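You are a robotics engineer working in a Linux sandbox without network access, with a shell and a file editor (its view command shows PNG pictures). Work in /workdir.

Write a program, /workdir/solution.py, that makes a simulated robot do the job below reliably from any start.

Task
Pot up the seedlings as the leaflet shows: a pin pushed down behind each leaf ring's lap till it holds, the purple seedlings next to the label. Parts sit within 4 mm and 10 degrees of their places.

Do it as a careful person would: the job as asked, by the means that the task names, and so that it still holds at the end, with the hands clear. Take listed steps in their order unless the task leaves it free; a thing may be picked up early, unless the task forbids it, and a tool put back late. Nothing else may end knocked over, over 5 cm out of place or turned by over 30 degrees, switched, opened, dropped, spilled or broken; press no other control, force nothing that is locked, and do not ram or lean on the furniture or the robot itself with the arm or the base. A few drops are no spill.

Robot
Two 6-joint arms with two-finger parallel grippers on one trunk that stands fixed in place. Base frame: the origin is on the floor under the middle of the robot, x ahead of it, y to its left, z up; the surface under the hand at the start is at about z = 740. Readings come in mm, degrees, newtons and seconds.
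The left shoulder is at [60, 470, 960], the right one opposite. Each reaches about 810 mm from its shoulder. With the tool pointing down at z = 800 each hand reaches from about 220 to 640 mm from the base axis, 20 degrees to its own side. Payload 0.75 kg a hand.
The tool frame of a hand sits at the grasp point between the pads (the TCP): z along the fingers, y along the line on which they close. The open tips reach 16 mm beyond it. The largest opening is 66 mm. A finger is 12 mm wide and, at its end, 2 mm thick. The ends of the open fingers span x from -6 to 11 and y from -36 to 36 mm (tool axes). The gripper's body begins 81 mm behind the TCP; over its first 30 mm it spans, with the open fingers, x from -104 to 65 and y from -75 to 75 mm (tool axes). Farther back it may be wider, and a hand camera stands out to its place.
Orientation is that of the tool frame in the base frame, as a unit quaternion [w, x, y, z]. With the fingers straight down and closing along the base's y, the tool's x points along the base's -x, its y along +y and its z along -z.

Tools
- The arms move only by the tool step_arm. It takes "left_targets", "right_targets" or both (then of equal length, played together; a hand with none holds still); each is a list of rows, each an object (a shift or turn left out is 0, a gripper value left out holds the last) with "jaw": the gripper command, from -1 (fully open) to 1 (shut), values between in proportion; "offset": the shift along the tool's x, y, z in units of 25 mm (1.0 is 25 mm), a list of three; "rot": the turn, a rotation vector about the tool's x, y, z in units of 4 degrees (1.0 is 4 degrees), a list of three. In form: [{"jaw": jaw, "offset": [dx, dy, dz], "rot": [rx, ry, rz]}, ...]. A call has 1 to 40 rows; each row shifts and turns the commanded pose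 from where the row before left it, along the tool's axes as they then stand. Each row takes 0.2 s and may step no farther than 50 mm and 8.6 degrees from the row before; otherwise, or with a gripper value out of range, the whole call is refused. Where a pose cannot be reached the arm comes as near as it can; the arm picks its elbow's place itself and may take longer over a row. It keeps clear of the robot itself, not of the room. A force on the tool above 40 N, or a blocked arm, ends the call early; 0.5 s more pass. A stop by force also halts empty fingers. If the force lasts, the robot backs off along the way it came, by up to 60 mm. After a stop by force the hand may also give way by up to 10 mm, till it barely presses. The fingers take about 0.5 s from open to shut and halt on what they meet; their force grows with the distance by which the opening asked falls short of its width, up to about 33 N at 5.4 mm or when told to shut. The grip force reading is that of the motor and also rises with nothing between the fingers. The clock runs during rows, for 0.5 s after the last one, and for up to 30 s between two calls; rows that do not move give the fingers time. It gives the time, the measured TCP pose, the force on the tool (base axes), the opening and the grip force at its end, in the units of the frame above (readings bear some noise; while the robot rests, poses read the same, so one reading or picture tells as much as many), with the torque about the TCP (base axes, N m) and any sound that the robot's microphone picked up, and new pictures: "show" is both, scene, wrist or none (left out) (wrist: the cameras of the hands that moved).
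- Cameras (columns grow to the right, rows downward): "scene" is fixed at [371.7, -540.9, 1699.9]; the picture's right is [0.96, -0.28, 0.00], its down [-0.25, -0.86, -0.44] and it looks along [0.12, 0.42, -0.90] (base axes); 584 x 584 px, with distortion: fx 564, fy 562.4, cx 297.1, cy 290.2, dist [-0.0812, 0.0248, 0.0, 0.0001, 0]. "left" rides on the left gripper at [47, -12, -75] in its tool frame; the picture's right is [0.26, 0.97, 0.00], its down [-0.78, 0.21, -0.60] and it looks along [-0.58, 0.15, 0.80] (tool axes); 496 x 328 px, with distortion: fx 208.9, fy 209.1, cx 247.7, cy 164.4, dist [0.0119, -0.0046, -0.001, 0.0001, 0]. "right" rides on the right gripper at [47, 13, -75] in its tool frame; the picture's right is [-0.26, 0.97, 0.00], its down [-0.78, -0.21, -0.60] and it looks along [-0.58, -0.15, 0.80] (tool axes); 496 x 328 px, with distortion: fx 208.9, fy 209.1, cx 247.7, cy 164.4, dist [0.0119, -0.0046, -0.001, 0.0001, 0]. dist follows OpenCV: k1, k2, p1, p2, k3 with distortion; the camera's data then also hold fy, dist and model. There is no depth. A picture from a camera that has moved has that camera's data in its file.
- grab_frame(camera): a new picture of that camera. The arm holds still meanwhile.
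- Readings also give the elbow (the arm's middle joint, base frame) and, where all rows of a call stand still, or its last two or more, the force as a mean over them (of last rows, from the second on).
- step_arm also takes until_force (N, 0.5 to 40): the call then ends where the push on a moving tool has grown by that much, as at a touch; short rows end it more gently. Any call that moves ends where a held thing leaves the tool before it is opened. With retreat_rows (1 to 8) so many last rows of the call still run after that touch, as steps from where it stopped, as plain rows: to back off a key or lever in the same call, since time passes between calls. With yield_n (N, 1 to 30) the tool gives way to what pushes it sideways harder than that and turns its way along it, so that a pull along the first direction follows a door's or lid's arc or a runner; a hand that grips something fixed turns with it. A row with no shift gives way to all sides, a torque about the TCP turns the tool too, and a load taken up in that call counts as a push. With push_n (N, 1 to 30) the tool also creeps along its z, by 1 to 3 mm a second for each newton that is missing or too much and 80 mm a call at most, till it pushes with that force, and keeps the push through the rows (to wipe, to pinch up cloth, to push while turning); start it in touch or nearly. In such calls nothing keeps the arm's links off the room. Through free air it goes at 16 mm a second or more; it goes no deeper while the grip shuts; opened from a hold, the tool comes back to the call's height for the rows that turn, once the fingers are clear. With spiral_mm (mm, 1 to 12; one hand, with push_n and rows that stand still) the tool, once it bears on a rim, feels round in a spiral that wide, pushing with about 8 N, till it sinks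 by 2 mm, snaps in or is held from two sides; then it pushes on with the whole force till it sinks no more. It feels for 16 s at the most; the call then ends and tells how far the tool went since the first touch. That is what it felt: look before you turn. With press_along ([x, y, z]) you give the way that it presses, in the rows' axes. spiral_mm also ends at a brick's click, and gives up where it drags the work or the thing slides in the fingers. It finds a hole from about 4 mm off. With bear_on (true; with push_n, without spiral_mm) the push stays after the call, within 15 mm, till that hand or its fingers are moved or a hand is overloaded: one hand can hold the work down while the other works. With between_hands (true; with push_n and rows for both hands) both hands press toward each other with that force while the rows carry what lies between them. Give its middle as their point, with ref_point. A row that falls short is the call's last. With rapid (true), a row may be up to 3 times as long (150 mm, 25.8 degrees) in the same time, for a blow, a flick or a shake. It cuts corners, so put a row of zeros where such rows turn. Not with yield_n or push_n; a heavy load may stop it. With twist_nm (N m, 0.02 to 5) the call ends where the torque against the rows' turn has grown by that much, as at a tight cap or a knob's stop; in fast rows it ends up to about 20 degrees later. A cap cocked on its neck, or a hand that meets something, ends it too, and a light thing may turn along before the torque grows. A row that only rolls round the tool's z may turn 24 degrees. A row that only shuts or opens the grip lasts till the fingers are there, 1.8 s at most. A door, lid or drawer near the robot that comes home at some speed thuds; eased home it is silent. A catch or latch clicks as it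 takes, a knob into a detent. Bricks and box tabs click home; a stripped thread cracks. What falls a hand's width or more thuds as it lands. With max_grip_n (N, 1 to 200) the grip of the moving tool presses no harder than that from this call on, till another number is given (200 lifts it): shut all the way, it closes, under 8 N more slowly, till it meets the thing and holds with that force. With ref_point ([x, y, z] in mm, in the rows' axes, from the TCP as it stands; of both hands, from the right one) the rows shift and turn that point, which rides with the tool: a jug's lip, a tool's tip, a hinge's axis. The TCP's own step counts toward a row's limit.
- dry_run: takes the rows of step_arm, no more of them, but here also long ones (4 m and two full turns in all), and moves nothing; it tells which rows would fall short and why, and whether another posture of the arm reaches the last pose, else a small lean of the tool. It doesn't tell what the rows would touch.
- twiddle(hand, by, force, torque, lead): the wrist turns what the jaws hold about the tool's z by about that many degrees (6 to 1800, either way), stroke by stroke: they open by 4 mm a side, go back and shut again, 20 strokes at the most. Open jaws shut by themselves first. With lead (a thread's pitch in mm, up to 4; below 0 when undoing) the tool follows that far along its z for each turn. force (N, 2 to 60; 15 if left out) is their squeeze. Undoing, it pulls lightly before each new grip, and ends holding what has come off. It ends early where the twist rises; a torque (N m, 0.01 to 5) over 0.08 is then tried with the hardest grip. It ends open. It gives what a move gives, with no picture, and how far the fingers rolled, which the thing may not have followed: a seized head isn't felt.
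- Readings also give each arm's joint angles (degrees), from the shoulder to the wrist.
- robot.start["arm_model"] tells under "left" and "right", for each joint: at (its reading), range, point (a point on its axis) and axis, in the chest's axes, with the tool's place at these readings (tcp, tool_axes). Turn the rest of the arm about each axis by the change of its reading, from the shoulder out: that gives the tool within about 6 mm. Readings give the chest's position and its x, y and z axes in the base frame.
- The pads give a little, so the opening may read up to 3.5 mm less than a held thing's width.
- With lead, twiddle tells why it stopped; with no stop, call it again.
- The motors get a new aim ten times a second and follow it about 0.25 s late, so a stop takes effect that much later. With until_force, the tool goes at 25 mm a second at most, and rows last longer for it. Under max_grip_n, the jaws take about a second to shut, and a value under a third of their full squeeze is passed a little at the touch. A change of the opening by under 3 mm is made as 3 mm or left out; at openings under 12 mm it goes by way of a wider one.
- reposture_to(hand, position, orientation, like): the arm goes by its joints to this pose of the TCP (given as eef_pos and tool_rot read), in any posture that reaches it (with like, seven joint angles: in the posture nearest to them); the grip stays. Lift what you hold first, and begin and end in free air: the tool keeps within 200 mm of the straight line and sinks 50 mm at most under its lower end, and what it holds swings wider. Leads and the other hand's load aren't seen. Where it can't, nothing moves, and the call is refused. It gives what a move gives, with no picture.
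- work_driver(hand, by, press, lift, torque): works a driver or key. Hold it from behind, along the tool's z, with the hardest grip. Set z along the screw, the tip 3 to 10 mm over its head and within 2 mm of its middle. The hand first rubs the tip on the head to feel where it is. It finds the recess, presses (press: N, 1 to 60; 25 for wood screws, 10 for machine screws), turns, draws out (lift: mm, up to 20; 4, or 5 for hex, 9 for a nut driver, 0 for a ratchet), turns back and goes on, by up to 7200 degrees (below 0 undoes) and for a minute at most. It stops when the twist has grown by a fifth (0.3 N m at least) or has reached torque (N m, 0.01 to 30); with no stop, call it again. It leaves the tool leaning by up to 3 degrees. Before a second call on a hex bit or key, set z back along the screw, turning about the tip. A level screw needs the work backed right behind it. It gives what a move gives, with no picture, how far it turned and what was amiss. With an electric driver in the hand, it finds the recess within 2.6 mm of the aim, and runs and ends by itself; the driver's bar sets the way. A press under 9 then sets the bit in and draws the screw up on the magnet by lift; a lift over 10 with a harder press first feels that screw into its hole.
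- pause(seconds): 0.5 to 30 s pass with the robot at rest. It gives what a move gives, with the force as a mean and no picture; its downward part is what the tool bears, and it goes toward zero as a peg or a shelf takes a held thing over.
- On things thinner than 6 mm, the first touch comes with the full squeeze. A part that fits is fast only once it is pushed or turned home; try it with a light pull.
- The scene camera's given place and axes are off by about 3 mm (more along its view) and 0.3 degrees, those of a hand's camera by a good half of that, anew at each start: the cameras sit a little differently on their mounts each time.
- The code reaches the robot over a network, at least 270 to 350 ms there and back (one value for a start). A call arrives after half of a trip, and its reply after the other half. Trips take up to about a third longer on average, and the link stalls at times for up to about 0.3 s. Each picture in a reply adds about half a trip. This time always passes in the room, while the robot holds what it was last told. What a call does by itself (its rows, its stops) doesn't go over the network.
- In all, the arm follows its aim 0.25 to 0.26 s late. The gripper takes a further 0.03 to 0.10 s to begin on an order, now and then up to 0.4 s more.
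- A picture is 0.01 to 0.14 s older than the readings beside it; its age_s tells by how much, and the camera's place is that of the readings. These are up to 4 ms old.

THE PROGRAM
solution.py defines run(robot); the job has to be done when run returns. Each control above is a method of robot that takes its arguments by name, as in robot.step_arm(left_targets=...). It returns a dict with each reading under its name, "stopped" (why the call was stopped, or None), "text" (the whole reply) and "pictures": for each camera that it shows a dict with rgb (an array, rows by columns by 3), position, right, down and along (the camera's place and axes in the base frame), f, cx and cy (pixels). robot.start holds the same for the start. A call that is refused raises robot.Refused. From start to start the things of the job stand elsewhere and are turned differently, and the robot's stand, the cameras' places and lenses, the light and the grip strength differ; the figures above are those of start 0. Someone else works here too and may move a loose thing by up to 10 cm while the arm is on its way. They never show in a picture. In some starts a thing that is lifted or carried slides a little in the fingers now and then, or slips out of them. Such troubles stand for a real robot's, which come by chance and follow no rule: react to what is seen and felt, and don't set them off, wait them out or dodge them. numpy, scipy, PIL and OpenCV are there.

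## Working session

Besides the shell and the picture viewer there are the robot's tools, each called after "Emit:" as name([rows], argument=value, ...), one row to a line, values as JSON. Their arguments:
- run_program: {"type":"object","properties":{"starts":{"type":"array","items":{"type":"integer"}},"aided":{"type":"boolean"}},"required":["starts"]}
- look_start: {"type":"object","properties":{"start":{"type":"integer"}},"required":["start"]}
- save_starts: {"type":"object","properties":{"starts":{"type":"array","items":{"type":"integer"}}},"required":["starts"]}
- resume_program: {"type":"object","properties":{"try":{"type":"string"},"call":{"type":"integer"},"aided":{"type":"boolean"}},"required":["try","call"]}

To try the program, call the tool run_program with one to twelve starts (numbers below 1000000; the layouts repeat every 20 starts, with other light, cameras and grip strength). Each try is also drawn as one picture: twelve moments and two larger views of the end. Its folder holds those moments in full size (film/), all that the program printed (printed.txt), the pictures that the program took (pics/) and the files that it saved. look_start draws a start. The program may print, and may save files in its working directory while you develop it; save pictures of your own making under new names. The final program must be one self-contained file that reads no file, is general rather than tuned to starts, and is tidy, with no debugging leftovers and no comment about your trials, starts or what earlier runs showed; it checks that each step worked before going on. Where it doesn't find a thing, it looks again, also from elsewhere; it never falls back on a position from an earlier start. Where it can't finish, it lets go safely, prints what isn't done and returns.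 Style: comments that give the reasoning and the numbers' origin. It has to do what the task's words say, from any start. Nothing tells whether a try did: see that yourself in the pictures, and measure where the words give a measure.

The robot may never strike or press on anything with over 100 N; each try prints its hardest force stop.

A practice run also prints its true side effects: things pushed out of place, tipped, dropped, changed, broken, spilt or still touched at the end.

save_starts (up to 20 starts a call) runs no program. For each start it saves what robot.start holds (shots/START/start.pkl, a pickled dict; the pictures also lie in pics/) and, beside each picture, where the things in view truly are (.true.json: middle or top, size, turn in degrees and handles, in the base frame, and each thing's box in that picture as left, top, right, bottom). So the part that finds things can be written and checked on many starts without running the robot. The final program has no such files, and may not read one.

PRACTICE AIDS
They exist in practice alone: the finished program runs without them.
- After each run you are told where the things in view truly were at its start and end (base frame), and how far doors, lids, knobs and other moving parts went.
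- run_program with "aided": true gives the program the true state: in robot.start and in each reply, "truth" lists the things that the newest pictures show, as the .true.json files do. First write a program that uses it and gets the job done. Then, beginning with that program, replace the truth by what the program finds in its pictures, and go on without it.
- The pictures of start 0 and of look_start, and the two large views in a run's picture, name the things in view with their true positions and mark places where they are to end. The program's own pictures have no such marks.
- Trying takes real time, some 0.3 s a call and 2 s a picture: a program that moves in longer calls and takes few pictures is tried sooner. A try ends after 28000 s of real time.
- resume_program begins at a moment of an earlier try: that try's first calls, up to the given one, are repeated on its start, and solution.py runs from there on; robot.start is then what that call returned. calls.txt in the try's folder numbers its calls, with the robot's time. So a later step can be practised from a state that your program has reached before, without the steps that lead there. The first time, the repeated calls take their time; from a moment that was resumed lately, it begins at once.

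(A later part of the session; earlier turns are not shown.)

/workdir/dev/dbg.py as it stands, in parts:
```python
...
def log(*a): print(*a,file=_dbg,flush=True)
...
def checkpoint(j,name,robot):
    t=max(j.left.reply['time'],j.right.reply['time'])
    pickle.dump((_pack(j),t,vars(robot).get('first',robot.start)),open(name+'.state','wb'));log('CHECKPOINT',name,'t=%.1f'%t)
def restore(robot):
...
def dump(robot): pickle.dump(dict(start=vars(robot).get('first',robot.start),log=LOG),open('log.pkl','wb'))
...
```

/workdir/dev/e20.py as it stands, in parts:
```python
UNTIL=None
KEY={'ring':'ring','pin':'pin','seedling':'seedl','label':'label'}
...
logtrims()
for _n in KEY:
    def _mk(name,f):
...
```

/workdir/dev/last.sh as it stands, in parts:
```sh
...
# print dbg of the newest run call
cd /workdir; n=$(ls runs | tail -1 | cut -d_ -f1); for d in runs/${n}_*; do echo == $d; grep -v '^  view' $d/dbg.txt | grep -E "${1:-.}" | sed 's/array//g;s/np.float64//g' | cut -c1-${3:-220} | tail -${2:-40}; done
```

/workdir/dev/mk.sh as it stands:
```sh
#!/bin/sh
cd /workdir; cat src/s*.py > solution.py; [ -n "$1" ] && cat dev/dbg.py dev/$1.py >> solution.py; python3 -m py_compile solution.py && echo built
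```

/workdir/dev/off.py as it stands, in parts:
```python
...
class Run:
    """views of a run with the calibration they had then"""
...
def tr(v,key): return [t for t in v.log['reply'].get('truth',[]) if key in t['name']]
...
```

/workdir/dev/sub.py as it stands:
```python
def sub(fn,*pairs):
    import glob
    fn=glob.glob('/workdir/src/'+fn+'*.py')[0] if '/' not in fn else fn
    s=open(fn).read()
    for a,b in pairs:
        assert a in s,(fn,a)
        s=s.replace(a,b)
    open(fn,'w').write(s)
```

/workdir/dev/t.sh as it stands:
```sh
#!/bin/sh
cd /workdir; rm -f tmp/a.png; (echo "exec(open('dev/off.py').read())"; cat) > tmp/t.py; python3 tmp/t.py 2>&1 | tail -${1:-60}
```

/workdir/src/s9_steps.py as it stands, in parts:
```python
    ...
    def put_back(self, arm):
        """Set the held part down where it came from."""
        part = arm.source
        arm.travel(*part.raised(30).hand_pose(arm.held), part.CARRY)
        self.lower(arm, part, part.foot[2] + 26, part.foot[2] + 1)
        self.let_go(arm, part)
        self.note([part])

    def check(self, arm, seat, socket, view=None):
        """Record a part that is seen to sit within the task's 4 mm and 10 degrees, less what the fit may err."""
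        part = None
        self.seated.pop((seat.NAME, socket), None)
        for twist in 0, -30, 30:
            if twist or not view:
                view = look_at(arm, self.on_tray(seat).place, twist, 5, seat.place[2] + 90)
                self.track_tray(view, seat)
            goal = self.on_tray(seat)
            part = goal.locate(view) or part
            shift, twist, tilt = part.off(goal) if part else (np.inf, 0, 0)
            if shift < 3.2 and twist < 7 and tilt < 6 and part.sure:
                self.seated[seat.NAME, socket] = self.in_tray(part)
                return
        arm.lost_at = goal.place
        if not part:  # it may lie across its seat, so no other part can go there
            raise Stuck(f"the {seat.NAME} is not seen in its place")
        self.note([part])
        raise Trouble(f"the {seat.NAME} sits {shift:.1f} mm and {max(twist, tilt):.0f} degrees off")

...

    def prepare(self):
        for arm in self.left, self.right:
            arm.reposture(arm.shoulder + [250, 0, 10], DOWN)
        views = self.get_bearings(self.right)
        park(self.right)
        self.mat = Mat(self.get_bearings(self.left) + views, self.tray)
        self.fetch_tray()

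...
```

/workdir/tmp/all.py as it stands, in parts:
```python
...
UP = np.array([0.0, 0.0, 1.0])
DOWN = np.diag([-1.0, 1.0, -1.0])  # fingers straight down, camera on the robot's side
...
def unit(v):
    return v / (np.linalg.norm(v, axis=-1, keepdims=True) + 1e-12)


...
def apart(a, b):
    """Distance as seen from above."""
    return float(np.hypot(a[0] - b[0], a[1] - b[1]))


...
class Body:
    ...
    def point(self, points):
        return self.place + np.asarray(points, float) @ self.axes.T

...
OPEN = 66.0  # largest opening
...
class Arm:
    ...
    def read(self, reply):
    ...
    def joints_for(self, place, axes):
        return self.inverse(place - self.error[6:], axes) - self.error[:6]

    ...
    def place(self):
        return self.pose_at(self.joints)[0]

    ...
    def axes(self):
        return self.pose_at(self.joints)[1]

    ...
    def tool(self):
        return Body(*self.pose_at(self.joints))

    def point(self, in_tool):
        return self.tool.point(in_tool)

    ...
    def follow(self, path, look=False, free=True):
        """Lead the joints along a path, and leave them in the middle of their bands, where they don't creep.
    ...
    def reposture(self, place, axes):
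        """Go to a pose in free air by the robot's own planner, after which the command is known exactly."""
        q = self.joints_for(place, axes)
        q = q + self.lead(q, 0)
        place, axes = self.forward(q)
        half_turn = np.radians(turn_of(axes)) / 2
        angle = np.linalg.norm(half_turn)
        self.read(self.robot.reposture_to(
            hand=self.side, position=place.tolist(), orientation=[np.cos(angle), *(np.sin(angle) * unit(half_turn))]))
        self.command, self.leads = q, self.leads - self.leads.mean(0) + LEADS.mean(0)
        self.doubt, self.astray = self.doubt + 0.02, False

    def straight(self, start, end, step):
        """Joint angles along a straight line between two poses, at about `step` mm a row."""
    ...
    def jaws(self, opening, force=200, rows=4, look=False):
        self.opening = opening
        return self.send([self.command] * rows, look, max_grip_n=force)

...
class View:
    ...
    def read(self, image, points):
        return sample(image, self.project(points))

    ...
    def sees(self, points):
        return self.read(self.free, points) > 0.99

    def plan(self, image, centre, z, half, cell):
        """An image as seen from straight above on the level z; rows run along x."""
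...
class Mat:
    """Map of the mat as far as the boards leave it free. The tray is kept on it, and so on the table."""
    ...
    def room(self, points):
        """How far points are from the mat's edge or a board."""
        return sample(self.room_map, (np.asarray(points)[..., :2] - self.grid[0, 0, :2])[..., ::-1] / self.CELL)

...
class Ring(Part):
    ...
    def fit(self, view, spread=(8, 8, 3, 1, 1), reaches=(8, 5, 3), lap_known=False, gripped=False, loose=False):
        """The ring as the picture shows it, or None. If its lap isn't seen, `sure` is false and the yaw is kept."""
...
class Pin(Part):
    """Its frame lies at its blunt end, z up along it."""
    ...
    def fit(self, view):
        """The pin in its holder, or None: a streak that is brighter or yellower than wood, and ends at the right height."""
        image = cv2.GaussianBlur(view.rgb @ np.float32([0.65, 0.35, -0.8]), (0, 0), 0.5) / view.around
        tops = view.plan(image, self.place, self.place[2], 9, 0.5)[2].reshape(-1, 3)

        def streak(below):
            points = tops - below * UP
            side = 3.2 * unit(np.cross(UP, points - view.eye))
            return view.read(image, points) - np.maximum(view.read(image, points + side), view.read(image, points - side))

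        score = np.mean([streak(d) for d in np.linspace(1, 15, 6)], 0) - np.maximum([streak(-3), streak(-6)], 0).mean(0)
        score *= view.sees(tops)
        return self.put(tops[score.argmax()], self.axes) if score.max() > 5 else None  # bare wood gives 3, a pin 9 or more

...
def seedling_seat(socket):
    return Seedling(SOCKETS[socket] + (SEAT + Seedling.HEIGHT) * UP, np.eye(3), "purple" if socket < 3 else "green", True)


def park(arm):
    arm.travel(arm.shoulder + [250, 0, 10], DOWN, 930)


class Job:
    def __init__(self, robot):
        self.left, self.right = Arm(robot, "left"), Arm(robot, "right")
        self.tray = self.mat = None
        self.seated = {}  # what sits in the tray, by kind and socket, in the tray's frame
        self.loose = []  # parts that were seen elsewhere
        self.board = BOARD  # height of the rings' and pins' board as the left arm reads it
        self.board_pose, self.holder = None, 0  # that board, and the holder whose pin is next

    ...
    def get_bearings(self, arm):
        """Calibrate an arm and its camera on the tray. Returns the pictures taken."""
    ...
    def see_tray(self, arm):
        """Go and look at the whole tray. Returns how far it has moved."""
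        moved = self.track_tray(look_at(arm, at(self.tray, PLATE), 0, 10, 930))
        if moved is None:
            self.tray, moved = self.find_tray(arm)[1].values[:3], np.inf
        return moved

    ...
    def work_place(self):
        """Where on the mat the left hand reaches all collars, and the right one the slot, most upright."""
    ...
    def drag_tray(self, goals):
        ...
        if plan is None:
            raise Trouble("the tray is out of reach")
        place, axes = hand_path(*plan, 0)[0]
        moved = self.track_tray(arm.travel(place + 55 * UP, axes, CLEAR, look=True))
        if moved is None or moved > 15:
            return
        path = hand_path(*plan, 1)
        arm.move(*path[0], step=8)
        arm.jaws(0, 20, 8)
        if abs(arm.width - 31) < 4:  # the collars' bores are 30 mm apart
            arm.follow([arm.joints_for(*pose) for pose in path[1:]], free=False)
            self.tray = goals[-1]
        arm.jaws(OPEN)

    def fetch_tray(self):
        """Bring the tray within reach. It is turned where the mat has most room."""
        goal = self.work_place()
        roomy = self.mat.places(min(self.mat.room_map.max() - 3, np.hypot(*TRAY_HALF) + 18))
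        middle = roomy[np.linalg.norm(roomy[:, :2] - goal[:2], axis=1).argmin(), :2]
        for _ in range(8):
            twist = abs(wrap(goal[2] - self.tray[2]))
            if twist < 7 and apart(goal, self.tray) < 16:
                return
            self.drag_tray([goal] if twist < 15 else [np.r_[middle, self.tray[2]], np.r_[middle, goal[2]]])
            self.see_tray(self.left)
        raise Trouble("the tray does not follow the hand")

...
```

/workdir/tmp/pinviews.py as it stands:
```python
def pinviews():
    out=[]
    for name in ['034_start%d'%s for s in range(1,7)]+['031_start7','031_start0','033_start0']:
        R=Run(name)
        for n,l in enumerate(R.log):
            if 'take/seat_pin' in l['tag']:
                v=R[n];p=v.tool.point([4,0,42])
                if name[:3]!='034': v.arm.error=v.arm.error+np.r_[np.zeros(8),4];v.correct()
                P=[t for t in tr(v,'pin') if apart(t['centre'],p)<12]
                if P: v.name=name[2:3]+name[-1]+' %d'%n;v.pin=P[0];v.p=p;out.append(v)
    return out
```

View /workdir/tmp/a.png

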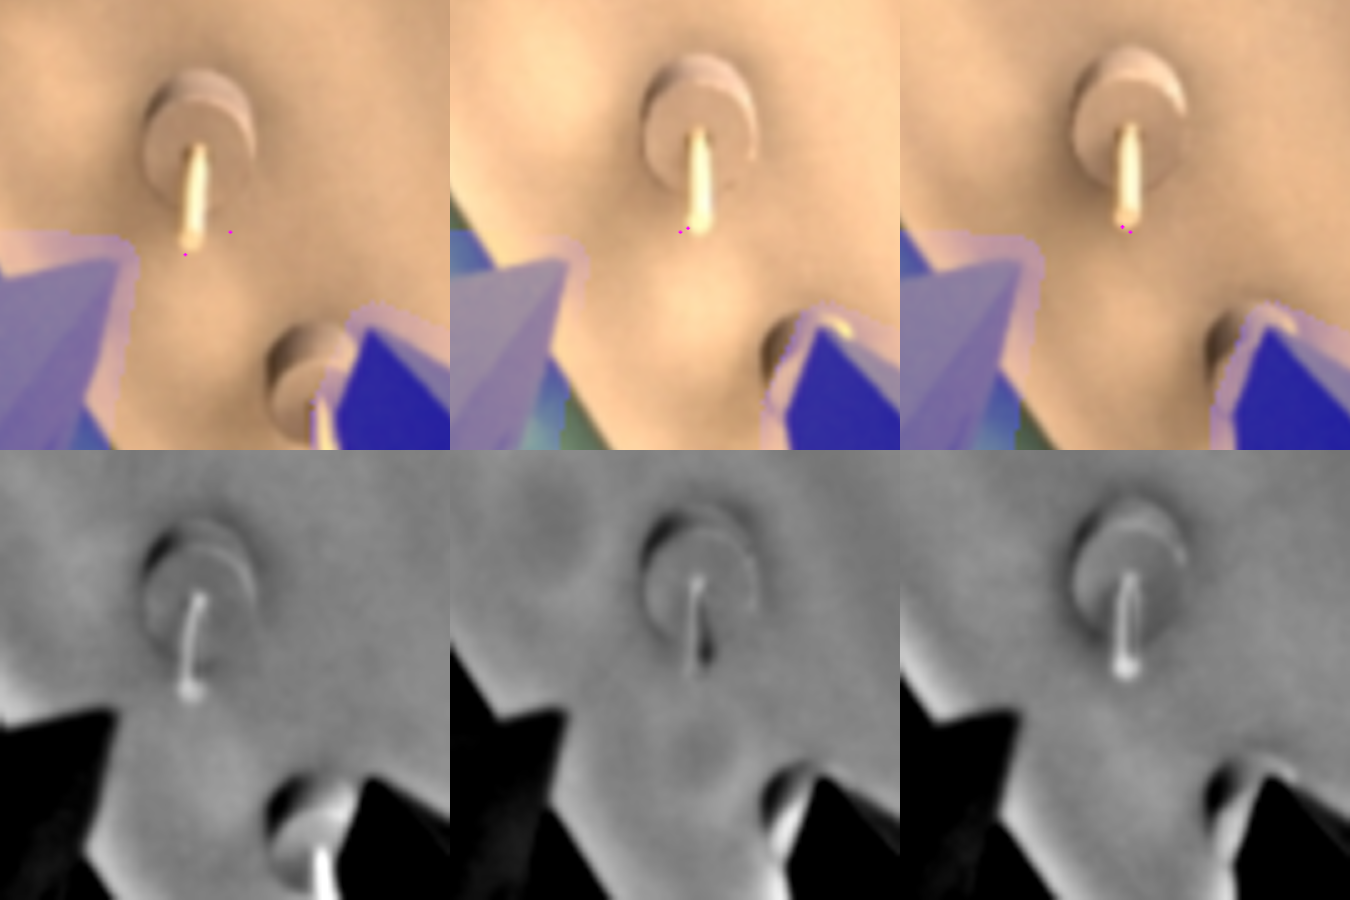

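```bash
cd /workdir && dev/t.sh 90 <<'E'
exec(open('tmp/pinviews.py').read())
V=pinviews()
for name in ('035_start2','036_start6'):
    R=Run(name)
    for n,l in enumerate(R.log):
        if 'take/take_pin' in l['tag']:
            v=R[n];p=v.tool.point([4,0,42]);P=[t for t in tr(v,'pin') if apart(t['centre'],p)<12]
            if P: v.name=name[2:3]+name[-1]+' %d'%n;v.pin=P[0];v.p=p;V.append(v)
def sc(v,p,images):
    tops = v.plan(v.light, p, p[2], 9, 0.5)[2].reshape(-1, 3)
    def streak(below):
        points = tops - below * UP
        side = 3.2 * unit(np.cross(UP, points - v.eye))
        return np.max([v.read(image, points) - np.maximum(v.read(image, points + side), v.read(image, points - side)) for image in images],0)
    score = np.mean([streak(d) for d in np.linspace(1, 15, 6)], 0) - np.maximum([streak(-3), streak(-6)], 0).mean(0)
    score*=v.sees(tops);return score.max(),tops[score.argmax()]
for v in V:
    Y=cv2.GaussianBlur(v.rgb @ np.float32([0.65, 0.35, -0.8]), (0, 0), 0.5) / v.around
    L=cv2.GaussianBlur(v.light,(0,0),0.5)
    out=[]
    for ims in ([Y],[L],[Y,L*0.6],[Y+0.5*L]):
        s,t=sc(v,v.p,ims);bare=max(sc(v,v.p+d,ims)[0] for d in (v.tool.axes@[-28,0,0],v.tool.axes@[-28,22,0]*1.0,v.tool.axes@[-28,-22,0]))
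        out.append('%5.1f %s bare %4.1f'%(s,np.round(t[:2]-v.pin['centre'][:2],1),bare))
    print(v.name,' | '.join(out))
E
```

```text
41 53  15.4 [ 1.  -4.2] bare  0.3 |  16.6 [ 1.  -4.2] bare  1.5 |  15.3 [ 1.  -4.2] bare  1.4 |  23.8 [ 1.  -4.2] bare  0.8
41 57  19.8 [-0.8 -3.5] bare -0.0 |  28.7 [-0.8 -3. ] bare  0.2 |  20.1 [-0.8 -3.5] bare  0.5 |  34.2 [-0.8 -3.5] bare -0.0
41 64  21.2 [-1.6 -1.2] bare  0.1 |  28.5 [-1.6 -1.2] bare  0.0 |  21.4 [-1.6 -1.2] bare  0.3 |  36.0 [-1.1 -1.2] bare -0.0
41 72  12.6 [ 0.1 -4.5] bare  0.3 |  10.4 [ 0.6 -5.5] bare  0.7 |  12.6 [ 0.1 -4.5] bare  0.8 |  17.9 [ 0.1 -4.5] bare  0.6
41 76  13.2 [ 2.9 -5. ] bare  3.3 |  13.7 [ 2.4 -5. ] bare  1.4 |  13.2 [ 2.9 -5. ] bare  3.3 |  20.4 [ 2.9 -5. ] bare  4.7
42 50  16.3 [-2.  -0.3] bare -0.0 |  18.6 [-2.  -0.3] bare  2.8 |  16.3 [-2.  -0.3] bare  1.9 |  25.7 [-2.  -0.3] bare  0.0
42 54  14.8 [-1.6 -1.2] bare -0.0 |  16.6 [-1.6 -0.7] bare  0.2 |  14.8 [-1.6 -1.2] bare  0.4 |  22.8 [-1.6 -1.2] bare -0.0
42 62  21.3 [-3.3 -0.7] bare -0.0 |  27.1 [-2.8 -0.7] bare -0.0 |  21.3 [-3.3 -0.7] bare  0.6 |  34.4 [-2.8 -0.7] bare -0.0
42 69   9.3 [-2.8  0.5] bare  0.1 |   6.0 [-11.8   0.5] bare  0.9 |   9.3 [-2.8  0.5] bare  0.5 |   9.9 [-2.8  1. ] bare  0.5
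42 73  13.0 [-2.1  0.4] bare  2.4 |  10.2 [-2.1  0.4] bare  3.0 |  13.0 [-2.1  0.4] bare  3.0 |  18.0 [-2.1  0.4] bare  4.1
43 52  16.9 [1.4 3.2] bare  1.1 |  31.8 [0.9 4.2] bare  1.4 |  18.3 [1.4 3.2] bare  2.6 |  32.0 [0.9 3.7] bare  2.4
43 56  18.6 [1.4 3.8] bare  0.2 |  21.7 [1.4 4.3] bare  0.5 |  18.6 [1.4 3.8] bare  0.6 |  28.5 [1.4 3.8] bare  0.2
43 60  16.3 [1.6 3.9] bare  0.0 |  35.7 [1.6 4.9] bare -0.0 |  20.6 [1.6 4.9] bare  0.4 |  32.7 [1.6 4.4] bare -0.0
43 64  23.4 [1.7 4.4] bare  2.4 |  32.8 [1.7 4.4] bare  1.1 |  23.4 [1.7 4.4] bare  2.4 |  40.0 [1.7 4.4] bare  1.6
43 68  24.8 [2.  2.8] bare -0.0 |  41.0 [2.  3.3] bare -0.0 |  24.9 [2.  2.8] bare  0.5 |  45.0 [2.  2.8] bare -0.0
43 77  15.8 [3.  5.4] bare  7.8 |  23.4 [2.5 5.9] bare  6.3 |  15.8 [3.  5.4] bare  7.8 |  26.9 [2.5 5.9] bare 10.9
44 52  15.2 [-0.7 -0.1] bare  2.3 |  32.9 [-1.7  1.4] bare  2.5 |  17.6 [-0.7  0.4] bare  3.3 |  30.3 [-0.7  0.4] bare  3.0
44 56  15.5 [-0.6 -1.2] bare -0.0 |  28.9 [-1.1 -0.2] bare  0.6 |  17.1 [-0.6 -0.7] bare  1.2 |  28.6 [-0.6 -0.7] bare  0.2
44 60  14.0 [-1.3  0.9] bare  3.5 |  13.1 [-2.3  1.9] bare  5.7 |  14.0 [-1.3  0.9] bare  4.3 |  20.8 [-1.8  1.4] bare  7.7
44 65  18.2 [-1.2 -1.2] bare  0.0 |  35.6 [-1.2 -0.2] bare  0.2 |  20.9 [-1.2 -0.7] bare  1.1 |  34.9 [-1.2 -0.7] bare  0.0
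44 69  19.4 [-1.5  1.1] bare  2.7 |  32.9 [-2.   1.6] bare  5.0 |  20.2 [-2.   1.6] bare  3.7 |  35.3 [-2.   1.6] bare  6.3
44 79  14.8 [-1.8  1.6] bare  6.8 |  29.2 [-2.3  2.6] bare  6.3 |  15.7 [-1.8  2.1] bare  6.8 |  28.8 [-2.3  2.1] bare  9.9
45 53  18.7 [-0.3 -4.3] bare  4.1 |  28.0 [-0.3 -3.8] bare  4.7 |  18.7 [-0.3 -4.3] bare  4.6 |  32.4 [-0.3 -4.3] bare  6.4
45 57  21.5 [-0.1 -4.1] bare  0.1 |  30.9 [ 0.4 -4.1] bare  1.0 |  21.5 [-0.1 -4.1] bare  0.9 |  37.0 [ 0.4 -4.1] bare  0.6
45 63  18.5 [-0.9 -3.2] bare  3.9 |  23.7 [-0.9 -3.2] bare  6.2 |  18.5 [-0.9 -3.2] bare  4.2 |  30.6 [-0.9 -3.2] bare  7.5
45 67  28.3 [-1.4 -4.2] bare -0.0 |  46.1 [-1.4 -4.2] bare  0.0 |  28.4 [-1.4 -4.2] bare  0.8 |  51.4 [-1.4 -4.2] bare -0.0
46 55  12.3 [-2.3 -1.9] bare  2.4 |  26.0 [ 1.2 -2.9] bare  1.1 |  15.6 [ 1.2 -2.9] bare  3.3 |  21.2 [-1.8 -1.9] bare  2.1
46 57  14.3 [-2.5 -1.6] bare  1.5 |  32.5 [ 0.5 -2.6] bare  1.2 |  18.3 [ 0.5 -2.6] bare  2.4 |  20.8 [ 1.5 -3.6] bare  1.3
46 58  13.3 [-2.4 -1.7] bare  0.5 |  29.9 [ 1.6 -3.7] bare  0.0 |  16.8 [ 1.6 -3.7] bare  1.6 |  24.7 [ 1.6 -3.7] bare  0.1
46 59  13.2 [-1.1 -1.8] bare  0.5 |  32.7 [ 1.9 -3.3] bare  0.7 |  17.9 [ 2.9 -3.8] bare  1.6 |  24.7 [ 2.9 -4.3] bare  0.5
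46 60  13.6 [-1.7 -2.2] bare  0.7 |  34.1 [ 1.8 -3.2] bare  5.3 |  18.8 [ 1.8 -3.2] bare  3.2 |  21.6 [-1.7 -1.7] bare  0.8
46 62  12.0 [-2.4 -2. ] bare  0.6 |  30.7 [ 1.1 -3. ] bare  0.4 |  17.3 [ 1.1 -3. ] bare  1.6 |  21.1 [-1.9 -1.5] bare  0.6
46 64  12.2 [-2.6 -1.3] bare  1.6 |  34.3 [ 0.9 -3.3] bare  0.6 |  18.7 [ 1.9 -3.8] bare  2.4 |  23.2 [ 1.9 -4.3] bare  1.5
46 65  13.5 [-2.3 -1.5] bare  0.5 |  29.5 [ 0.7 -3. ] bare  0.8 |  16.8 [ 0.7 -3. ] bare  1.4 |  21.7 [-2.3 -1.5] bare  0.9
17 53  13.3 [ 6. -3.] bare  7.1 |  17.2 [ 6. -3.] bare  6.8 |  13.6 [ 6. -3.] bare  7.1 |  22.2 [ 6. -3.] bare 10.3
17 54  12.8 [ 5.  -3.1] bare  7.0 |  13.7 [ 5.  -2.6] bare  4.4 |  12.9 [ 5.  -3.1] bare  7.0 |  19.6 [ 5.  -3.1] bare  9.3
10 70  22.8 [-0.6 -3.1] bare  8.5 |  33.6 [-1.1 -2.6] bare  5.6 |  22.8 [-0.6 -3.1] bare  8.5 |  39.3 [-1.1 -2.6] bare 11.1
30 33  24.6 [-0.5 -3. ] bare  1.2 |  38.9 [-0.5 -3. ] bare  0.9 |  24.6 [-0.5 -3. ] bare  1.4 |  44.5 [-0.5 -3. ] bare  1.3
30 37  15.6 [-0.3 -3.9] bare  2.8 |  15.7 [-0.3 -2.9] bare  1.0 |  15.6 [-0.3 -3.9] bare  2.6 |  23.4 [-0.3 -3.4] bare  2.2
30 41  20.5 [-0.8 -2.7] bare -0.0 |  34.7 [-0.3 -2.7] bare -0.0 |  20.6 [-0.3 -2.7] bare  0.5 |  37.0 [-0.3 -2.7] bare -0.0
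30 45  26.5 [-0.5 -4.3] bare  3.2 |  41.4 [-1.  -3.8] bare  3.1 |  26.5 [-0.5 -4.3] bare  3.5 |  47.0 [-0.5 -3.8] bare  6.0
30 51  15.5 [-0.5 -3.5] bare  7.7 |  21.9 [-1. -3.] bare  7.1 |  15.5 [-0.5 -3.5] bare  7.7 |  26.6 [-0.5 -3.5] bare 11.0
30 58  27.5 [-0.5 -3.3] bare -0.0 |  52.3 [-0.  -3.3] bare -0.0 |  30.8 [-0.  -3.3] bare  1.4 |  53.6 [-0.  -3.3] bare -0.0
52 1  18.6 [-2.4 -1.1] bare -0.0 |  23.5 [-1.9 -1.1] bare  0.2 |  18.6 [-2.4 -1.1] bare  0.6 |  30.2 [-1.9 -1.1] bare -0.0
52 6  15.6 [-1.7 -0.6] bare  0.1 |  19.1 [-1.7 -0.6] bare -0.0 |  15.9 [-1.7 -0.6] bare  0.2 |  25.3 [-1.7 -0.6] bare  0.0
52 13  19.0 [-3.6 -0.4] bare  0.1 |  24.2 [-4.1  0.1] bare -0.0 |  19.0 [-3.6 -0.4] bare  0.4 |  31.2 [-3.6 -0.4] bare -0.0
52 18  10.5 [-3.7 -0.1] bare  0.5 |   9.8 [-4.2  0.9] bare  3.1 |  10.5 [-3.7 -0.1] bare  2.4 |  14.8 [-3.7  0.4] bare  2.7
52 23  16.9 [-4.8  1.6] bare  0.3 |  19.3 [-4.3  1.6] bare  1.2 |  16.9 [-4.8  1.6] bare  1.1 |  26.2 [-4.3  1.6] bare  0.9
52 28  11.9 [-6.7  3.2] bare  4.7 |  14.1 [-6.7  3.2] bare  0.7 |  11.9 [-6.7  3.2] bare  4.7 |  18.6 [-5.7  2.7] bare  4.4
66 1  12.6 [ 2.6 -3.6] bare  1.7 |  36.7 [ 2.1 -2.6] bare  2.5 |  21.5 [ 2.6 -2.6] bare  1.7 |  27.7 [ 2.6 -3.1] bare  2.8
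66 2  12.6 [ 2.5 -3.4] bare  2.2 |  42.5 [ 2.5 -1.9] bare  1.0 |  24.3 [ 2.5 -1.9] bare  2.4 |  29.4 [ 3.  -2.9] bare  1.3
66 9   9.0 [ 1.9 -4.6] bare  1.3 |  33.9 [ 1.4 -3.1] bare  2.3 |  19.7 [ 1.4 -3.1] bare  1.8 |  22.8 [ 1.4 -3.6] bare  2.5
66 10   3.8 [ 0.8 -4.8] bare  1.6 |  23.5 [ 1.8 -3.3] bare  0.8 |  14.1 [ 1.8 -3.3] bare  3.0 |   9.3 [ 1.8 -4.3] bare  2.0
66 12  15.4 [-3. -1.] bare  1.2 |  36.1 [ 1.5 -3. ] bare  5.0 |  19.9 [ 1.5 -3. ] bare  3.0 |  22.3 [-2.5 -0.5] bare  1.3
66 18  24.8 [ 0.2 -2.3] bare  0.3 |  36.7 [ 0.2 -1.8] bare  0.1 |  25.2 [ 0.2 -2.3] bare  0.4 |  43.1 [ 0.2 -2.3] bare  0.4
66 23  17.3 [ 1.4 -4.8] bare  7.1 |  44.4 [ 0.9 -3.8] bare 15.9 |  25.3 [ 0.9 -3.8] bare 10.2 |  38.0 [ 1.4 -4.3] bare 14.5
66 28  13.9 [-0.3 -4.3] bare  0.3 |  44.7 [-0.3 -3.8] bare  0.6 |  26.8 [-0.3 -3.8] bare  0.4 |  34.5 [-0.8 -3.8] bare  0.7
66 35   9.1 [-2.9  0.7] bare  1.1 |  41.6 [ 2.6 -3.3] bare  2.0 |  24.2 [ 2.6 -3.3] bare  2.5 |  26.6 [ 2.6 -3.8] bare  1.7
66 36   8.9 [ 2.7 -4.1] bare  0.7 |  36.2 [ 2.2 -2.6] bare  0.4 |  21.4 [ 2.2 -2.6] bare  0.7 |  23.8 [ 2.2 -3.1] bare  0.5
66 37   9.7 [ 3.2 -4.5] bare  4.9 |  34.0 [ 2.7 -3. ] bare  3.0 |  20.4 [ 2.7 -3. ] bare  5.1 |  22.3 [ 2.7 -3.5] bare  6.7
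```

```bash
cd /workdir && cp -r src tmp/src_ctx7a && python3 - <<'E'
exec(open('dev/sub.py').read())
sub('s6',('''        image = cv2.GaussianBlur(view.rgb @ np.float32([0.65, 0.35, -0.8]), (0, 0), 0.5) / view.around
        tops = view.plan(image, self.place, self.place[2], 9, 0.5)[2].reshape(-1, 3)
''','''        images = [cv2.GaussianBlur(view.rgb @ np.float32(mix), (0, 0), 0.5) / view.around
                  for mix in ([0.2, 0.2, 0.2], [0.65, 0.35, -0.8])]
        tops = view.plan(view.light, self.place, self.place[2], 9, 0.5)[2].reshape(-1, 3)
'''),('''            return view.read(image, points) - np.maximum(view.read(image, points + side), view.read(image, points - side))
''','''            profiles = np.array([view.read(image, [points, points + side, points - side]) for image in images])
            return (profiles[:, 0] - profiles[:, 1:].max(1)).max(0)
'''))
sub('s2',('''        self.read(self.robot.reposture_to(
            hand=self.side, position=place.tolist(), orientation=[np.cos(angle), *(np.sin(angle) * unit(half_turn))]))
''','''        try:
            self.read(self.robot.reposture_to(
                hand=self.side, position=place.tolist(), orientation=[np.cos(angle), *(np.sin(angle) * unit(half_turn))]))
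        except self.robot.Refused:  # nothing has moved, and `follow` learns the lag in time
            return
'''))
sub('s8',('''        arm.jaws(0, 20, 8)
        if abs(arm.width - 31) < 4:  # the collars' bores are 30 mm apart
            arm.follow([arm.joints_for(*pose) for pose in path[1:]], free=False)
            self.tray = goals[-1]
        arm.jaws(OPEN)
''','''        try:
            arm.jaws(0, 20, 8)
            if abs(arm.width - 31) < 4:  # the collars' bores are 30 mm apart
                arm.follow([arm.joints_for(*pose) for pose in path[1:]], free=False)
                self.tray = goals[-1]
        finally:
            arm.jaws(OPEN)
'''),('''    def fetch_tray(self):
        """Bring the tray within reach. It is turned where the mat has most room."""
        goal = self.work_place()
''','''    def seat_tray(self, _):
        """Bring the tray within reach. It is turned where the mat has most room."""
        if self.mat:
            self.see_tray(self.left)
        else:
            views = self.get_bearings(self.right)
            park(self.right)
            self.mat = Mat(self.get_bearings(self.left) + views, self.tray)
        goal = self.work_place()
'''),('''            if twist < 7 and apart(goal, self.tray) < 16:
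                return
''','''            if twist < 7 and apart(goal, self.tray) < 16:
                self.ready = True
                return
'''),('''        self.tray = self.mat = None
''','''        self.tray = self.mat = None
        self.ready = False  # whether the tray is within reach
'''))
s=open('src/s9_steps.py').read()
s=s[:s.index('    def prepare(self):')]+'''    def inspect(self):
        """A last look at the seedlings, which the hand may have brushed when it came with the next part."""
        park(self.right)
        self.see_tray(self.left)
        for socket in range(6):
            self.check(self.left, seedling_seat(socket), socket, leeway=1.4)

    def undone(self):
        """What is still to do, in the leaflet's order."""
        return [("tray", 0)] * (not self.ready) + [
            (name, socket) for name, count in (("ring", 6), ("pin", 6), ("seedling", 6), ("label", 1))
            for socket in range(count) if (name, socket) not in self.seated]

    def work(self):
        """Do the first step that isn't done, until none is left or one has failed six times."""
        failures = collections.Counter()
        while True:
            name, socket = (self.undone() + [("last look", 0)])[0]
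            try:
                for arm in self.left, self.right:
                    if arm.held and arm.held.NAME != name:
                        self.put_back(arm)
                if not self.undone():
                    return self.inspect()
                getattr(self, "seat_" + name)(socket)
            except Trouble as trouble:
                print(f"{name} {socket + 1}: {trouble}")
                failures[name, socket] += 1
                if failures[name, socket] > 5 or isinstance(trouble, Stuck):
                    raise

    def leave(self, arm):
        """Set down what the hand still holds, and take the hand away."""
        if arm.held:
            self.put_back(arm)
        park(arm)


def run(robot):
    job = Job(robot)
    try:
        for arm in job.left, job.right:
            arm.reposture(arm.shoulder + [250, 0, 10], DOWN)
        job.work()
    except (Trouble, robot.Refused) as trouble:
        print(f"Giving up: {trouble}")
    for arm in job.left, job.right:
        try:
            job.leave(arm)
        except (Trouble, robot.Refused) as trouble:
            print(f"The {arm.side} hand is not clear: {trouble}")
    undone = ", ".join(f"{name} {socket + 1}" for name, socket in job.undone())
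    print(f"Not done: {undone}" if undone else "All six seedlings are potted up, and the label is in.")
'''
open('src/s9_steps.py','w').write(s)
sub('s9',('def check(self, arm, seat, socket, view=None):','def check(self, arm, seat, socket, view=None, leeway=1.0):'),
('if shift < 3.2 and twist < 7 and tilt < 6 and part.sure:','if max(shift / 3.2, twist / 7, tilt / 6) < leeway and part.sure:'))
e=open('dev/e20.py').read()
e=e[:e.index("for _n in KEY:")]+'''for _n in ('tray',*KEY):
    def _mk(name,f):
        def wrapper(self,k):
            log('##',name,k,'t=%.0f'%max(self.left.reply['time'],self.right.reply['time']))
            try: f(self,k)
            except Trouble as e: log('FAILED',name,k,e);raise
            if not any(n==name for n,_ in self.undone()):
                checkpoint(self,name,self.left.robot)
                if name==UNTIL: raise Done()
        return wrapper
    setattr(Job,'seat_'+_n,_mk(_n,getattr(Job,'seat_'+_n)))
class Done(Exception): pass
_run=run
def run(robot):
    try:
        if robot.start['time']<1: return _run(robot)
        j=restore(robot);j.ready=True
        j.work()
        for a in j.left,j.right: j.leave(a)
    except Done: pass
    except Trouble as e: log('TROUBLE',e)
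    finally: dump(robot)
'''
open('dev/e20.py','w').write(e)
E
dev/mk.sh e20; dev/t.sh <<'E'
R=Run('036_start6')
for n in (9,10,12):
    v=R[n];print(Pin(v.tool.point([4,0,42]),np.eye(3)).fit(v).place)
E
```

```text
built
[478.39 295.88 791.08]
[478.83 295.69 790.88]
[522.54 294.97 789.13]
```

Emit:
run_program(starts=[7,8,9,10], aided=true)

```text
start 7: the program ran to its end; ended at 1176 s after 434 calls; force stops 0; side effects: none; picture: runs/037_start7/film.png
truly, at the start (base frame, mm): black potting tray middle [519.0, 131.0, 757.0], turned -92.0 degrees; rolled leaf ring middle [365.0, 513.0, 765.0], turned -73.0 degrees; green plug seedling middle [395.0, -65.0, 789.0], turned -90.0 degrees; rolled leaf ring middle [368.0, 438.0, 765.0], turned -128.0 degrees; green plug seedling middle [510.0, -145.0, 789.0], turned -90.0 degrees; rolled leaf ring middle [449.0, 515.0, 765.0], turned -28.0 degrees; green plug seedling middle [395.0, -225.0, 789.0], turned -90.0 degrees; rolled leaf ring middle [450.0, 439.0, 765.0], turned -83.0 degrees; purple plug seedling middle [524.0, -83.0, 789.0], turned -62.0 degrees; rolled leaf ring middle [530.0, 521.0, 765.0], turned -108.0 degrees; purple plug seedling middle [395.0, -145.0, 789.0], turned -90.0 degrees; rolled leaf ring middle [534.0, 441.0, 765.0], turned -53.0 degrees; purple plug seedling middle [510.0, -225.0, 789.0], turned -90.0 degrees; yellow row label middle [601.0, -125.0, 789.0], turned -90.0 degrees; parts board middle [480.0, -145.0, 754.0], turned -90.0 degrees; parts board middle [487.0, 448.0, 786.0], turned -88.0 degrees
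truly, at the end (base frame, mm): black potting tray middle [424.0, 109.0, 757.0], turned -179.0 degrees; rolled leaf ring middle [493.0, 158.0, 771.0], turned -179.0 degrees; green plug seedling middle [395.0, -65.0, 789.0], turned -90.0 degrees; rolled leaf ring middle [423.0, 155.0, 771.0], turned 179.0 degrees; green plug seedling middle [510.0, -145.0, 789.0], turned -90.0 degrees; rolled leaf ring middle [424.0, 86.0, 771.0], turned -179.0 degrees; green plug seedling middle [395.0, -225.0, 789.0], turned -90.0 degrees; rolled leaf ring middle [354.0, 85.0, 771.0], turned 179.0 degrees; purple plug seedling middle [524.0, -83.0, 789.0], turned -62.0 degrees; rolled leaf ring middle [353.0, 155.0, 771.0], turned -176.0 degrees; purple plug seedling middle [395.0, -145.0, 789.0], turned -90.0 degrees; rolled leaf ring middle [495.0, 88.0, 771.0], turned -175.0 degrees; purple plug seedling middle [510.0, -225.0, 789.0], turned -90.0 degrees; yellow row label middle [601.0, -125.0, 789.0], turned -90.0 degrees; palm rib pin middle [620.0, 353.0, 749.0], turned -119.0 degrees; parts board middle [487.0, 449.0, 786.0], turned -88.0 degrees
ring 4: the ring sits 6.7 mm and 14 degrees off
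pin 1: the ring's lap is not seen
pin 6: the ring's lap is not seen
pin 6: the pin does not snap in
pin 6: the ring sits 1.2 mm and 16 degrees off
pin 6: no pin is found
pin 6: no pin is found
pin 6: no pin is found
Giving up: no pin is found
Not done: pin 6, seedling 1, seedling 2, seedling 3, seedling 4, seedling 5, seedling 6, label 1

start 8: the program ran to its end; ended at 1385 s after 499 calls; force stops 0; side effects: none; picture: runs/037_start8/film.png
truly, at the start (base frame, mm): black potting tray middle [530.0, -12.0, 757.0], turned -101.0 degrees; rolled leaf ring middle [361.0, 370.0, 765.0], turned -77.0 degrees; green plug seedling middle [399.0, -222.0, 789.0], turned -95.0 degrees; rolled leaf ring middle [359.0, 294.0, 765.0], turned -132.0 degrees; green plug seedling middle [506.0, -313.0, 789.0], turned -95.0 degrees; rolled leaf ring middle [445.0, 366.0, 765.0], turned -32.0 degrees; green plug seedling middle [384.0, -382.0, 789.0], turned -95.0 degrees; rolled leaf ring middle [442.0, 290.0, 765.0], turned -87.0 degrees; purple plug seedling middle [522.0, -254.0, 789.0], turned -95.0 degrees; rolled leaf ring middle [527.0, 366.0, 765.0], turned -112.0 degrees; purple plug seedling middle [392.0, -302.0, 789.0], turned -95.0 degrees; rolled leaf ring middle [525.0, 286.0, 765.0], turned -57.0 degrees; purple plug seedling middle [499.0, -393.0, 789.0], turned -95.0 degrees; yellow row label middle [599.0, -301.0, 789.0], turned -95.0 degrees; parts board middle [476.0, -310.0, 754.0], turned -95.0 degrees; seed cloth middle [676.0, -501.0, 764.0], its own corners [[577.0, -481.0, 754.0], [651.0, -509.0, 741.0], [769.0, -518.0, 741.0], [669.0, -460.0, 778.0]], 14% lying open
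truly, at the end (base frame, mm): black potting tray middle [427.0, 68.0, 757.0], turned -179.0 degrees; rolled leaf ring middle [495.0, 118.0, 771.0], turned -179.0 degrees; green plug seedling middle [495.0, 115.0, 795.0], turned -179.0 degrees; rolled leaf ring middle [425.0, 117.0, 771.0], turned -177.0 degrees; green plug seedling middle [355.0, 113.0, 795.0], turned -176.0 degrees; rolled leaf ring middle [498.0, 48.0, 771.0], turned -173.0 degrees; green plug seedling middle [425.0, 115.0, 795.0], turned -179.0 degrees; rolled leaf ring middle [358.0, 45.0, 771.0], turned 179.0 degrees; purple plug seedling middle [357.0, 43.0, 795.0], turned 180.0 degrees; rolled leaf ring middle [355.0, 115.0, 771.0], turned -176.0 degrees; purple plug seedling middle [499.0, 45.0, 795.0], turned -179.0 degrees; rolled leaf ring middle [427.0, 46.0, 771.0], turned -178.0 degrees; purple plug seedling middle [428.0, 43.0, 795.0], turned -179.0 degrees; yellow row label middle [437.0, -59.0, 748.0], turned -2.0 degrees; palm rib pin middle [358.0, 64.0, 786.0], turned -136.0 degrees; palm rib pin middle [427.0, 64.0, 786.0], turned -140.0 degrees
pin 1: the pin has met the leaf's edge
label 1: the label is not seen in its place
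Giving up: the label is not seen in its place
Not done: label 1

start 9: the program ran to its end; ended at 716 s after 289 calls; force stops 0; side effects: none; picture: runs/037_start9/film.png
truly, at the start (base frame, mm): black potting tray middle [477.0, 103.0, 757.0], turned -100.0 degrees; rolled leaf ring middle [320.0, 481.0, 765.0], turned -74.0 degrees; green plug seedling middle [345.0, -115.0, 789.0], turned -90.0 degrees; rolled leaf ring middle [322.0, 405.0, 765.0], turned -129.0 degrees; green plug seedling middle [460.0, -195.0, 789.0], turned -90.0 degrees; rolled leaf ring middle [404.0, 481.0, 765.0], turned -29.0 degrees; green plug seedling middle [345.0, -275.0, 789.0], turned -90.0 degrees; rolled leaf ring middle [405.0, 405.0, 765.0], turned -84.0 degrees; purple plug seedling middle [460.0, -115.0, 789.0], turned -90.0 degrees; rolled leaf ring middle [486.0, 486.0, 765.0], turned -109.0 degrees; purple plug seedling middle [345.0, -195.0, 789.0], turned -90.0 degrees; rolled leaf ring middle [488.0, 406.0, 765.0], turned -54.0 degrees; purple plug seedling middle [460.0, -275.0, 789.0], turned -90.0 degrees; yellow row label middle [551.0, -175.0, 789.0], turned -90.0 degrees; parts board middle [430.0, -195.0, 754.0], turned -90.0 degrees; seed cloth middle [626.0, -401.0, 764.0], its own corners [[527.0, -381.0, 754.0], [601.0, -409.0, 741.0], [719.0, -418.0, 741.0], [619.0, -360.0, 778.0]], 14% lying open
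truly, at the end (base frame, mm): black potting tray middle [380.0, 63.0, 757.0], turned -178.0 degrees; rolled leaf ring middle [448.0, 111.0, 771.0], turned -177.0 degrees; green plug seedling middle [345.0, -115.0, 789.0], turned -90.0 degrees; rolled leaf ring middle [379.0, 111.0, 771.0], turned -179.0 degrees; green plug seedling middle [460.0, -195.0, 789.0], turned -90.0 degrees; rolled leaf ring middle [381.0, 40.0, 771.0], turned 179.0 degrees; green plug seedling middle [345.0, -275.0, 789.0], turned -90.0 degrees; rolled leaf ring middle [311.0, 38.0, 771.0], turned 180.0 degrees; purple plug seedling middle [460.0, -115.0, 789.0], turned -90.0 degrees; rolled leaf ring middle [308.0, 109.0, 771.0], turned 178.0 degrees; purple plug seedling middle [345.0, -195.0, 789.0], turned -90.0 degrees; rolled leaf ring middle [450.0, 43.0, 771.0], turned 179.0 degrees; purple plug seedling middle [460.0, -275.0, 789.0], turned -90.0 degrees; yellow row label middle [551.0, -175.0, 789.0], turned -90.0 degrees; palm rib pin middle [450.0, 61.0, 786.0], turned -154.0 degrees; palm rib pin middle [447.0, 129.0, 786.0], turned -152.0 degrees
seedling 1: there is no room on the mat to pass the seedling on
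seedling 1: there is no room on the mat to pass the seedling on
seedling 1: there is no room on the mat to pass the seedling on
seedling 1: there is no room on the mat to pass the seedling on
seedling 1: there is no room on the mat to pass the seedling on
seedling 1: there is no room on the mat to pass the seedling on
Giving up: there is no room on the mat to pass the seedling on
Not done: seedling 1, seedling 2, seedling 3, seedling 4, seedling 5, seedling 6, label 1

start 10: the program ran to its end; ended at 1425 s after 505 calls; force stops 0; side effects: none; picture: runs/037_start10/film.png
truly, at the start (base frame, mm): black potting tray middle [408.0, 19.0, 757.0], turned -91.0 degrees; rolled leaf ring middle [282.0, 391.0, 765.0], turned -81.0 degrees; green plug seedling middle [281.0, -239.0, 789.0], turned -83.0 degrees; rolled leaf ring middle [274.0, 316.0, 765.0], turned -136.0 degrees; green plug seedling middle [405.0, -305.0, 789.0], turned -83.0 degrees; rolled leaf ring middle [365.0, 380.0, 765.0], turned -36.0 degrees; green plug seedling middle [287.0, -411.0, 789.0], turned -171.0 degrees; rolled leaf ring middle [356.0, 305.0, 765.0], turned -91.0 degrees; purple plug seedling middle [395.0, -225.0, 789.0], turned -83.0 degrees; rolled leaf ring middle [447.0, 374.0, 765.0], turned -116.0 degrees; purple plug seedling middle [291.0, -319.0, 789.0], turned -83.0 degrees; rolled leaf ring middle [439.0, 294.0, 765.0], turned -61.0 degrees; purple plug seedling middle [415.0, -384.0, 789.0], turned -83.0 degrees; yellow row label middle [493.0, -273.0, 789.0], turned -83.0 degrees; palm rib pin middle [268.0, 237.0, 768.0], turned 174.0 degrees; palm rib pin middle [311.0, 232.0, 768.0], turned 174.0 degrees
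truly, at the end (base frame, mm): black potting tray middle [339.0, 24.0, 757.0], turned -179.0 degrees; rolled leaf ring middle [408.0, 72.0, 771.0], turned 179.0 degrees; green plug seedling middle [410.0, 68.0, 795.0], turned -179.0 degrees; rolled leaf ring middle [338.0, 72.0, 771.0], turned -176.0 degrees; green plug seedling middle [269.0, 66.0, 795.0], turned -179.0 degrees; rolled leaf ring middle [411.0, 2.0, 771.0], turned -179.0 degrees; green plug seedling middle [339.0, 69.0, 795.0], turned -179.0 degrees; rolled leaf ring middle [270.0, 0.0, 771.0], turned -176.0 degrees; purple plug seedling middle [341.0, -3.0, 795.0], turned -179.0 degrees; rolled leaf ring middle [269.0, 69.0, 771.0], turned 177.0 degrees; purple plug seedling middle [271.0, -2.0, 795.0], turned -180.0 degrees; rolled leaf ring middle [339.0, 1.0, 771.0], turned -178.0 degrees; purple plug seedling middle [412.0, -2.0, 795.0], turned -179.0 degrees; yellow row label middle [341.0, -50.0, 795.0], turned 1.0 degrees; palm rib pin middle [339.0, 19.0, 786.0], turned -137.0 degrees; palm rib pin middle [410.0, 20.0, 786.0], turned -141.0 degrees
ring 2: the ring sits 1.5 mm and 9 degrees off
All six seedlings are potted up, and the label is in.
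```

```bash
cd /workdir && grep -v '^  view' runs/037_start7/dbg.txt | sed 's/array//g;s/np.float64//g' | awk '/## pin 5/{f=1} f' | cut -c1-190 | head -120
```

```text
## pin 5 t=711
 trim [ 0.43 -0.82  5.38] -> [-0.08 -0.07 -1.81] 1.7s
take ('pin', 'at', (([597.5, 364.3, 789.4]), 163.8, 0.0), 'true', ([593.0, 368.0, 768.0], -178.0, 3), 'lean 0', 'w', 1.3)
carry (([4.5, 0.6, 8.8]), ([0.2, 3.6, 0.2]), 'sh 1.00', 'w', 1.3)
see_ring ((([494.3, 153.8, 788.7]), -180.0, 0.8), False, 'tip in ring', ([  5.5, -21.9,  31. ]))
track_tray (0.2, ([ 424.1,  107.8, -179.3]))
track_tray (0.4, ([ 424.3,  107.6, -179.3]))
check ('ring', 5, (([-70.6, -45.3, 789. ]), -0.5, 0.6), 'true', ([494.0, 158.0, 771.0], -179.0, 0), 'tray', [([424.0, 109.0, 757.0], -179.0)])
FAILED pin 5 the ring's lap is not seen
## pin 5 t=735
carry (([4.5, 2. , 8.8]), ([-2.5, -8.4,  0.3]), 'sh 0.75', 'w', 1.3)
see_ring ((([494.3, 153.7, 788.9]), -179.6, 0.7), np.True_, 'tip in ring', ([ -4.8, -20.9,  33.7]))
see_ring ((([494.5, 153.7, 788. ]), -179.3, 0.6), np.True_, 'tip in ring', ([  0. , -19.1,   9.4]))
 trim [  0.19   1.78 -12.38] -> [  0.97  -0.62 -12.37] 5.0s
  bear z 791.7 load 1.5 [-0.5  1.   6.7] lag -1.0 F 0.8 w 1.3
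 trim [ 0.54 -1.04 -6.65] -> [ 0.45 -0.14 -6.57] 1.6s
  bear z 787.1 load 1.5 [-2.1  1.5  2. ] lag -0.9 F 1.5 w 1.3
 trim [ 2.1  -1.46 -2.04] -> [ 0.22  0.05 -1.77] 1.6s
  bear z 783.0 load 1.5 [ 0.3  0.5 -2.1] lag -0.2 F 1.3 w 1.3
press (np.True_, False, ([ 0.6,  0.3, -1.1]))
see_ring ((([495. , 153.5, 788.1]), -179.3, 0.9), False, 'tip in ring', ([ -0. , -21.6,  -6.1]))
  bear z 778.3 load 1.5 [-0.9  1.2 15.7] lag -0.2 F 1.4 w 1.3
  bear z 774.6 load 1.5 [-0.9  0.9 12. ] lag -0.5 F 2.0 w 1.3
  bear z 771.6 load 1.5 [-0.2  0.7  9. ] lag 0.2 F 2.9 w 1.3
  bear z 768.8 load 1.7 [0.7 0.1 6.1] lag 0.7 F 2.8 w 1.3
  bear z 763.4 load 2.3 [-1.9  1.7  0.8] lag -0.6 F 2.9 w 1.3
  bear z 763.3 load 1.5 [-1.1  1.3  0.6] lag 1.0 F 6.6 w 1.3
  bear z 762.9 load 2.7 [2.2 0.5 0.2] lag 2.5 F 6.9 w 1.3
  bear z 762.8 load 4.5 [2.1 0.7 0.2] lag 4.5 F 9.8 w 1.3
  bear z 762.4 load 6.9 [ 1.8  1.  -0.2] lag 6.0 F 13.6 w 1.3
  bear z 759.3 load 8.7 [ 0.8  1.5 -3.3] lag 7.0 F 15.5 w 1.3
  bear z 759.2 load 1.0 [ 1.   1.1 -2.4] lag -0.2 F 5.5 w 1.3
press (np.True_, False, ([ 1. ,  1.1, -2.4]))
FAILED pin 5 the pin does not snap in
## pin 5 t=767
carry (([4.5, 0.5, 8.8]), ([ 3.6, 11. ,  0.3]), 'sh 1.00', 'w', 1.3)
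see_ring ((([494.6, 153.1, 788.7]), -179.8, 0.9), np.False_, 'tip in ring', ([  6.5, -23. ,  32.2]))
track_tray (0.8, ([ 423.8,  107.9, -179.3]))
track_tray (1.1, ([ 424.5,  107.5, -179.2]))
track_tray (1.4, ([ 424. ,  108. , -179.5]))
track_tray (0.6, ([ 424.2,  107.9, -179.4]))
check TROUBLE the ring sits 1.2 mm and 16 degrees off
FAILED pin 5 the ring sits 1.2 mm and 16 degrees off
 trim [ 2.73 -0.13  1.28] -> [-0.1  -0.67  1.05] 1.6s
## ring 5 t=801
find ('ring', None, (([494.2, 153.5, 789.3]), 164.7, 0.7), 2)
 trim [-0.97  1.43 -0.87] -> [-0.03  0.45 -0.77] 1.7s
 STOP left stopped in row 5 (left hand): the held thing left the tool; the commanded pose is now the  [496.83 148.82 789.34] 34.8 1.4
take ('ring', 'at', (([494.6, 153. , 788.9]), 164.1, 0.0), 'true', ([495.0, 158.0, 775.0], 166.0, 1), 'lean 0', 'w', 35.1)
carry (([5. , 0.1, 0.2]), ([ 0.3,  0.9, -1.6]), 'sh 0.87', 'w', 34.8)
track_tray (0.6, ([ 424.4,  108. , -179.5]))
carry (([5. , 0. , 0.2]), ([-0.1,  0.1, -0.5]), 'sh 0.88', 'w', 35.1)
track_tray (0.7, ([ 424.2,  107.7, -179.4]))
 trim [ 0.17 -1.11  1.17] -> [ 0.56 -0.01 -0.58] 8.2s
 trim [ 0.56 -0.01 -7.58] -> [-0.25  0.55  1.12] 2.2s
check ('ring', 5, (([-70.4, -45.2, 788.8]), -0.2, 0.7), 'true', ([493.0, 158.0, 771.0], -179.0, 0), 'tray', [([424.0, 109.0, 757.0], -179.0)])
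CHECKPOINT ring t=845.2
## pin 5 t=845
take TROUBLE the pin is no longer where it was
see_board [482.85 447.43   1.54]
take TROUBLE the pin is no longer where it was
see_board [483.38 447.02   1.35]
take TROUBLE the pin is no longer where it was
see_board [482.73 447.11   1.55]
 trim [ 0.48 -0.33 -0.54] -> [ 0.48 -0.33 -0.54] 0.0s
take TROUBLE the fingers have missed the pin
see_board [482.98 447.06   1.33]
take TROUBLE the pin is no longer where it was
see_board [482.66 446.72   1.33]
 trim [0.82 0.39 0.1 ] -> [0.82 0.39 0.1 ] 0.0s
take TROUBLE the fingers have missed the pin
FAILED pin 5 no pin is found
## pin 5 t=954
see_board [482.9  447.09   1.4 ]
take TROUBLE the pin is no longer where it was
see_board [482.77 446.92   1.4 ]
take TROUBLE the pin is no longer where it was
see_board [483.44 447.61   1.38]
take TROUBLE the pin is no longer where it was
see_board [483.87 446.86   1.32]
take TROUBLE the pin is no longer where it was
see_board [482.99 446.96   1.35]
take TROUBLE the pin is no longer where it was
see_board [483.36 446.87   1.41]
 trim [ 0.25  1.87 -2.36] -> [ 0.37  0.01 -0.83] 1.6s
take TROUBLE the fingers have missed the pin
FAILED pin 5 no pin is found
## pin 5 t=1066
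see_board [483.26 446.81   1.38]
take TROUBLE the pin is no longer where it was
see_board [483.08 446.97   1.24]
take TROUBLE the pin is no longer where it was
see_board [483.08 447.11   1.45]
take TROUBLE the pin is no longer where it was
see_board [483.1  447.36   1.39]
take TROUBLE the pin is no longer where it was
see_board [483.13 446.68   1.25]
take TROUBLE the pin is no longer where it was
see_board [483.14 446.91   1.45]
 trim [-1.08 -1.37 -1.06] -> [-0.28 -0.1  -0.82] 1.7s
take TROUBLE the fingers have missed the pin
FAILED pin 5 no pin is found
```

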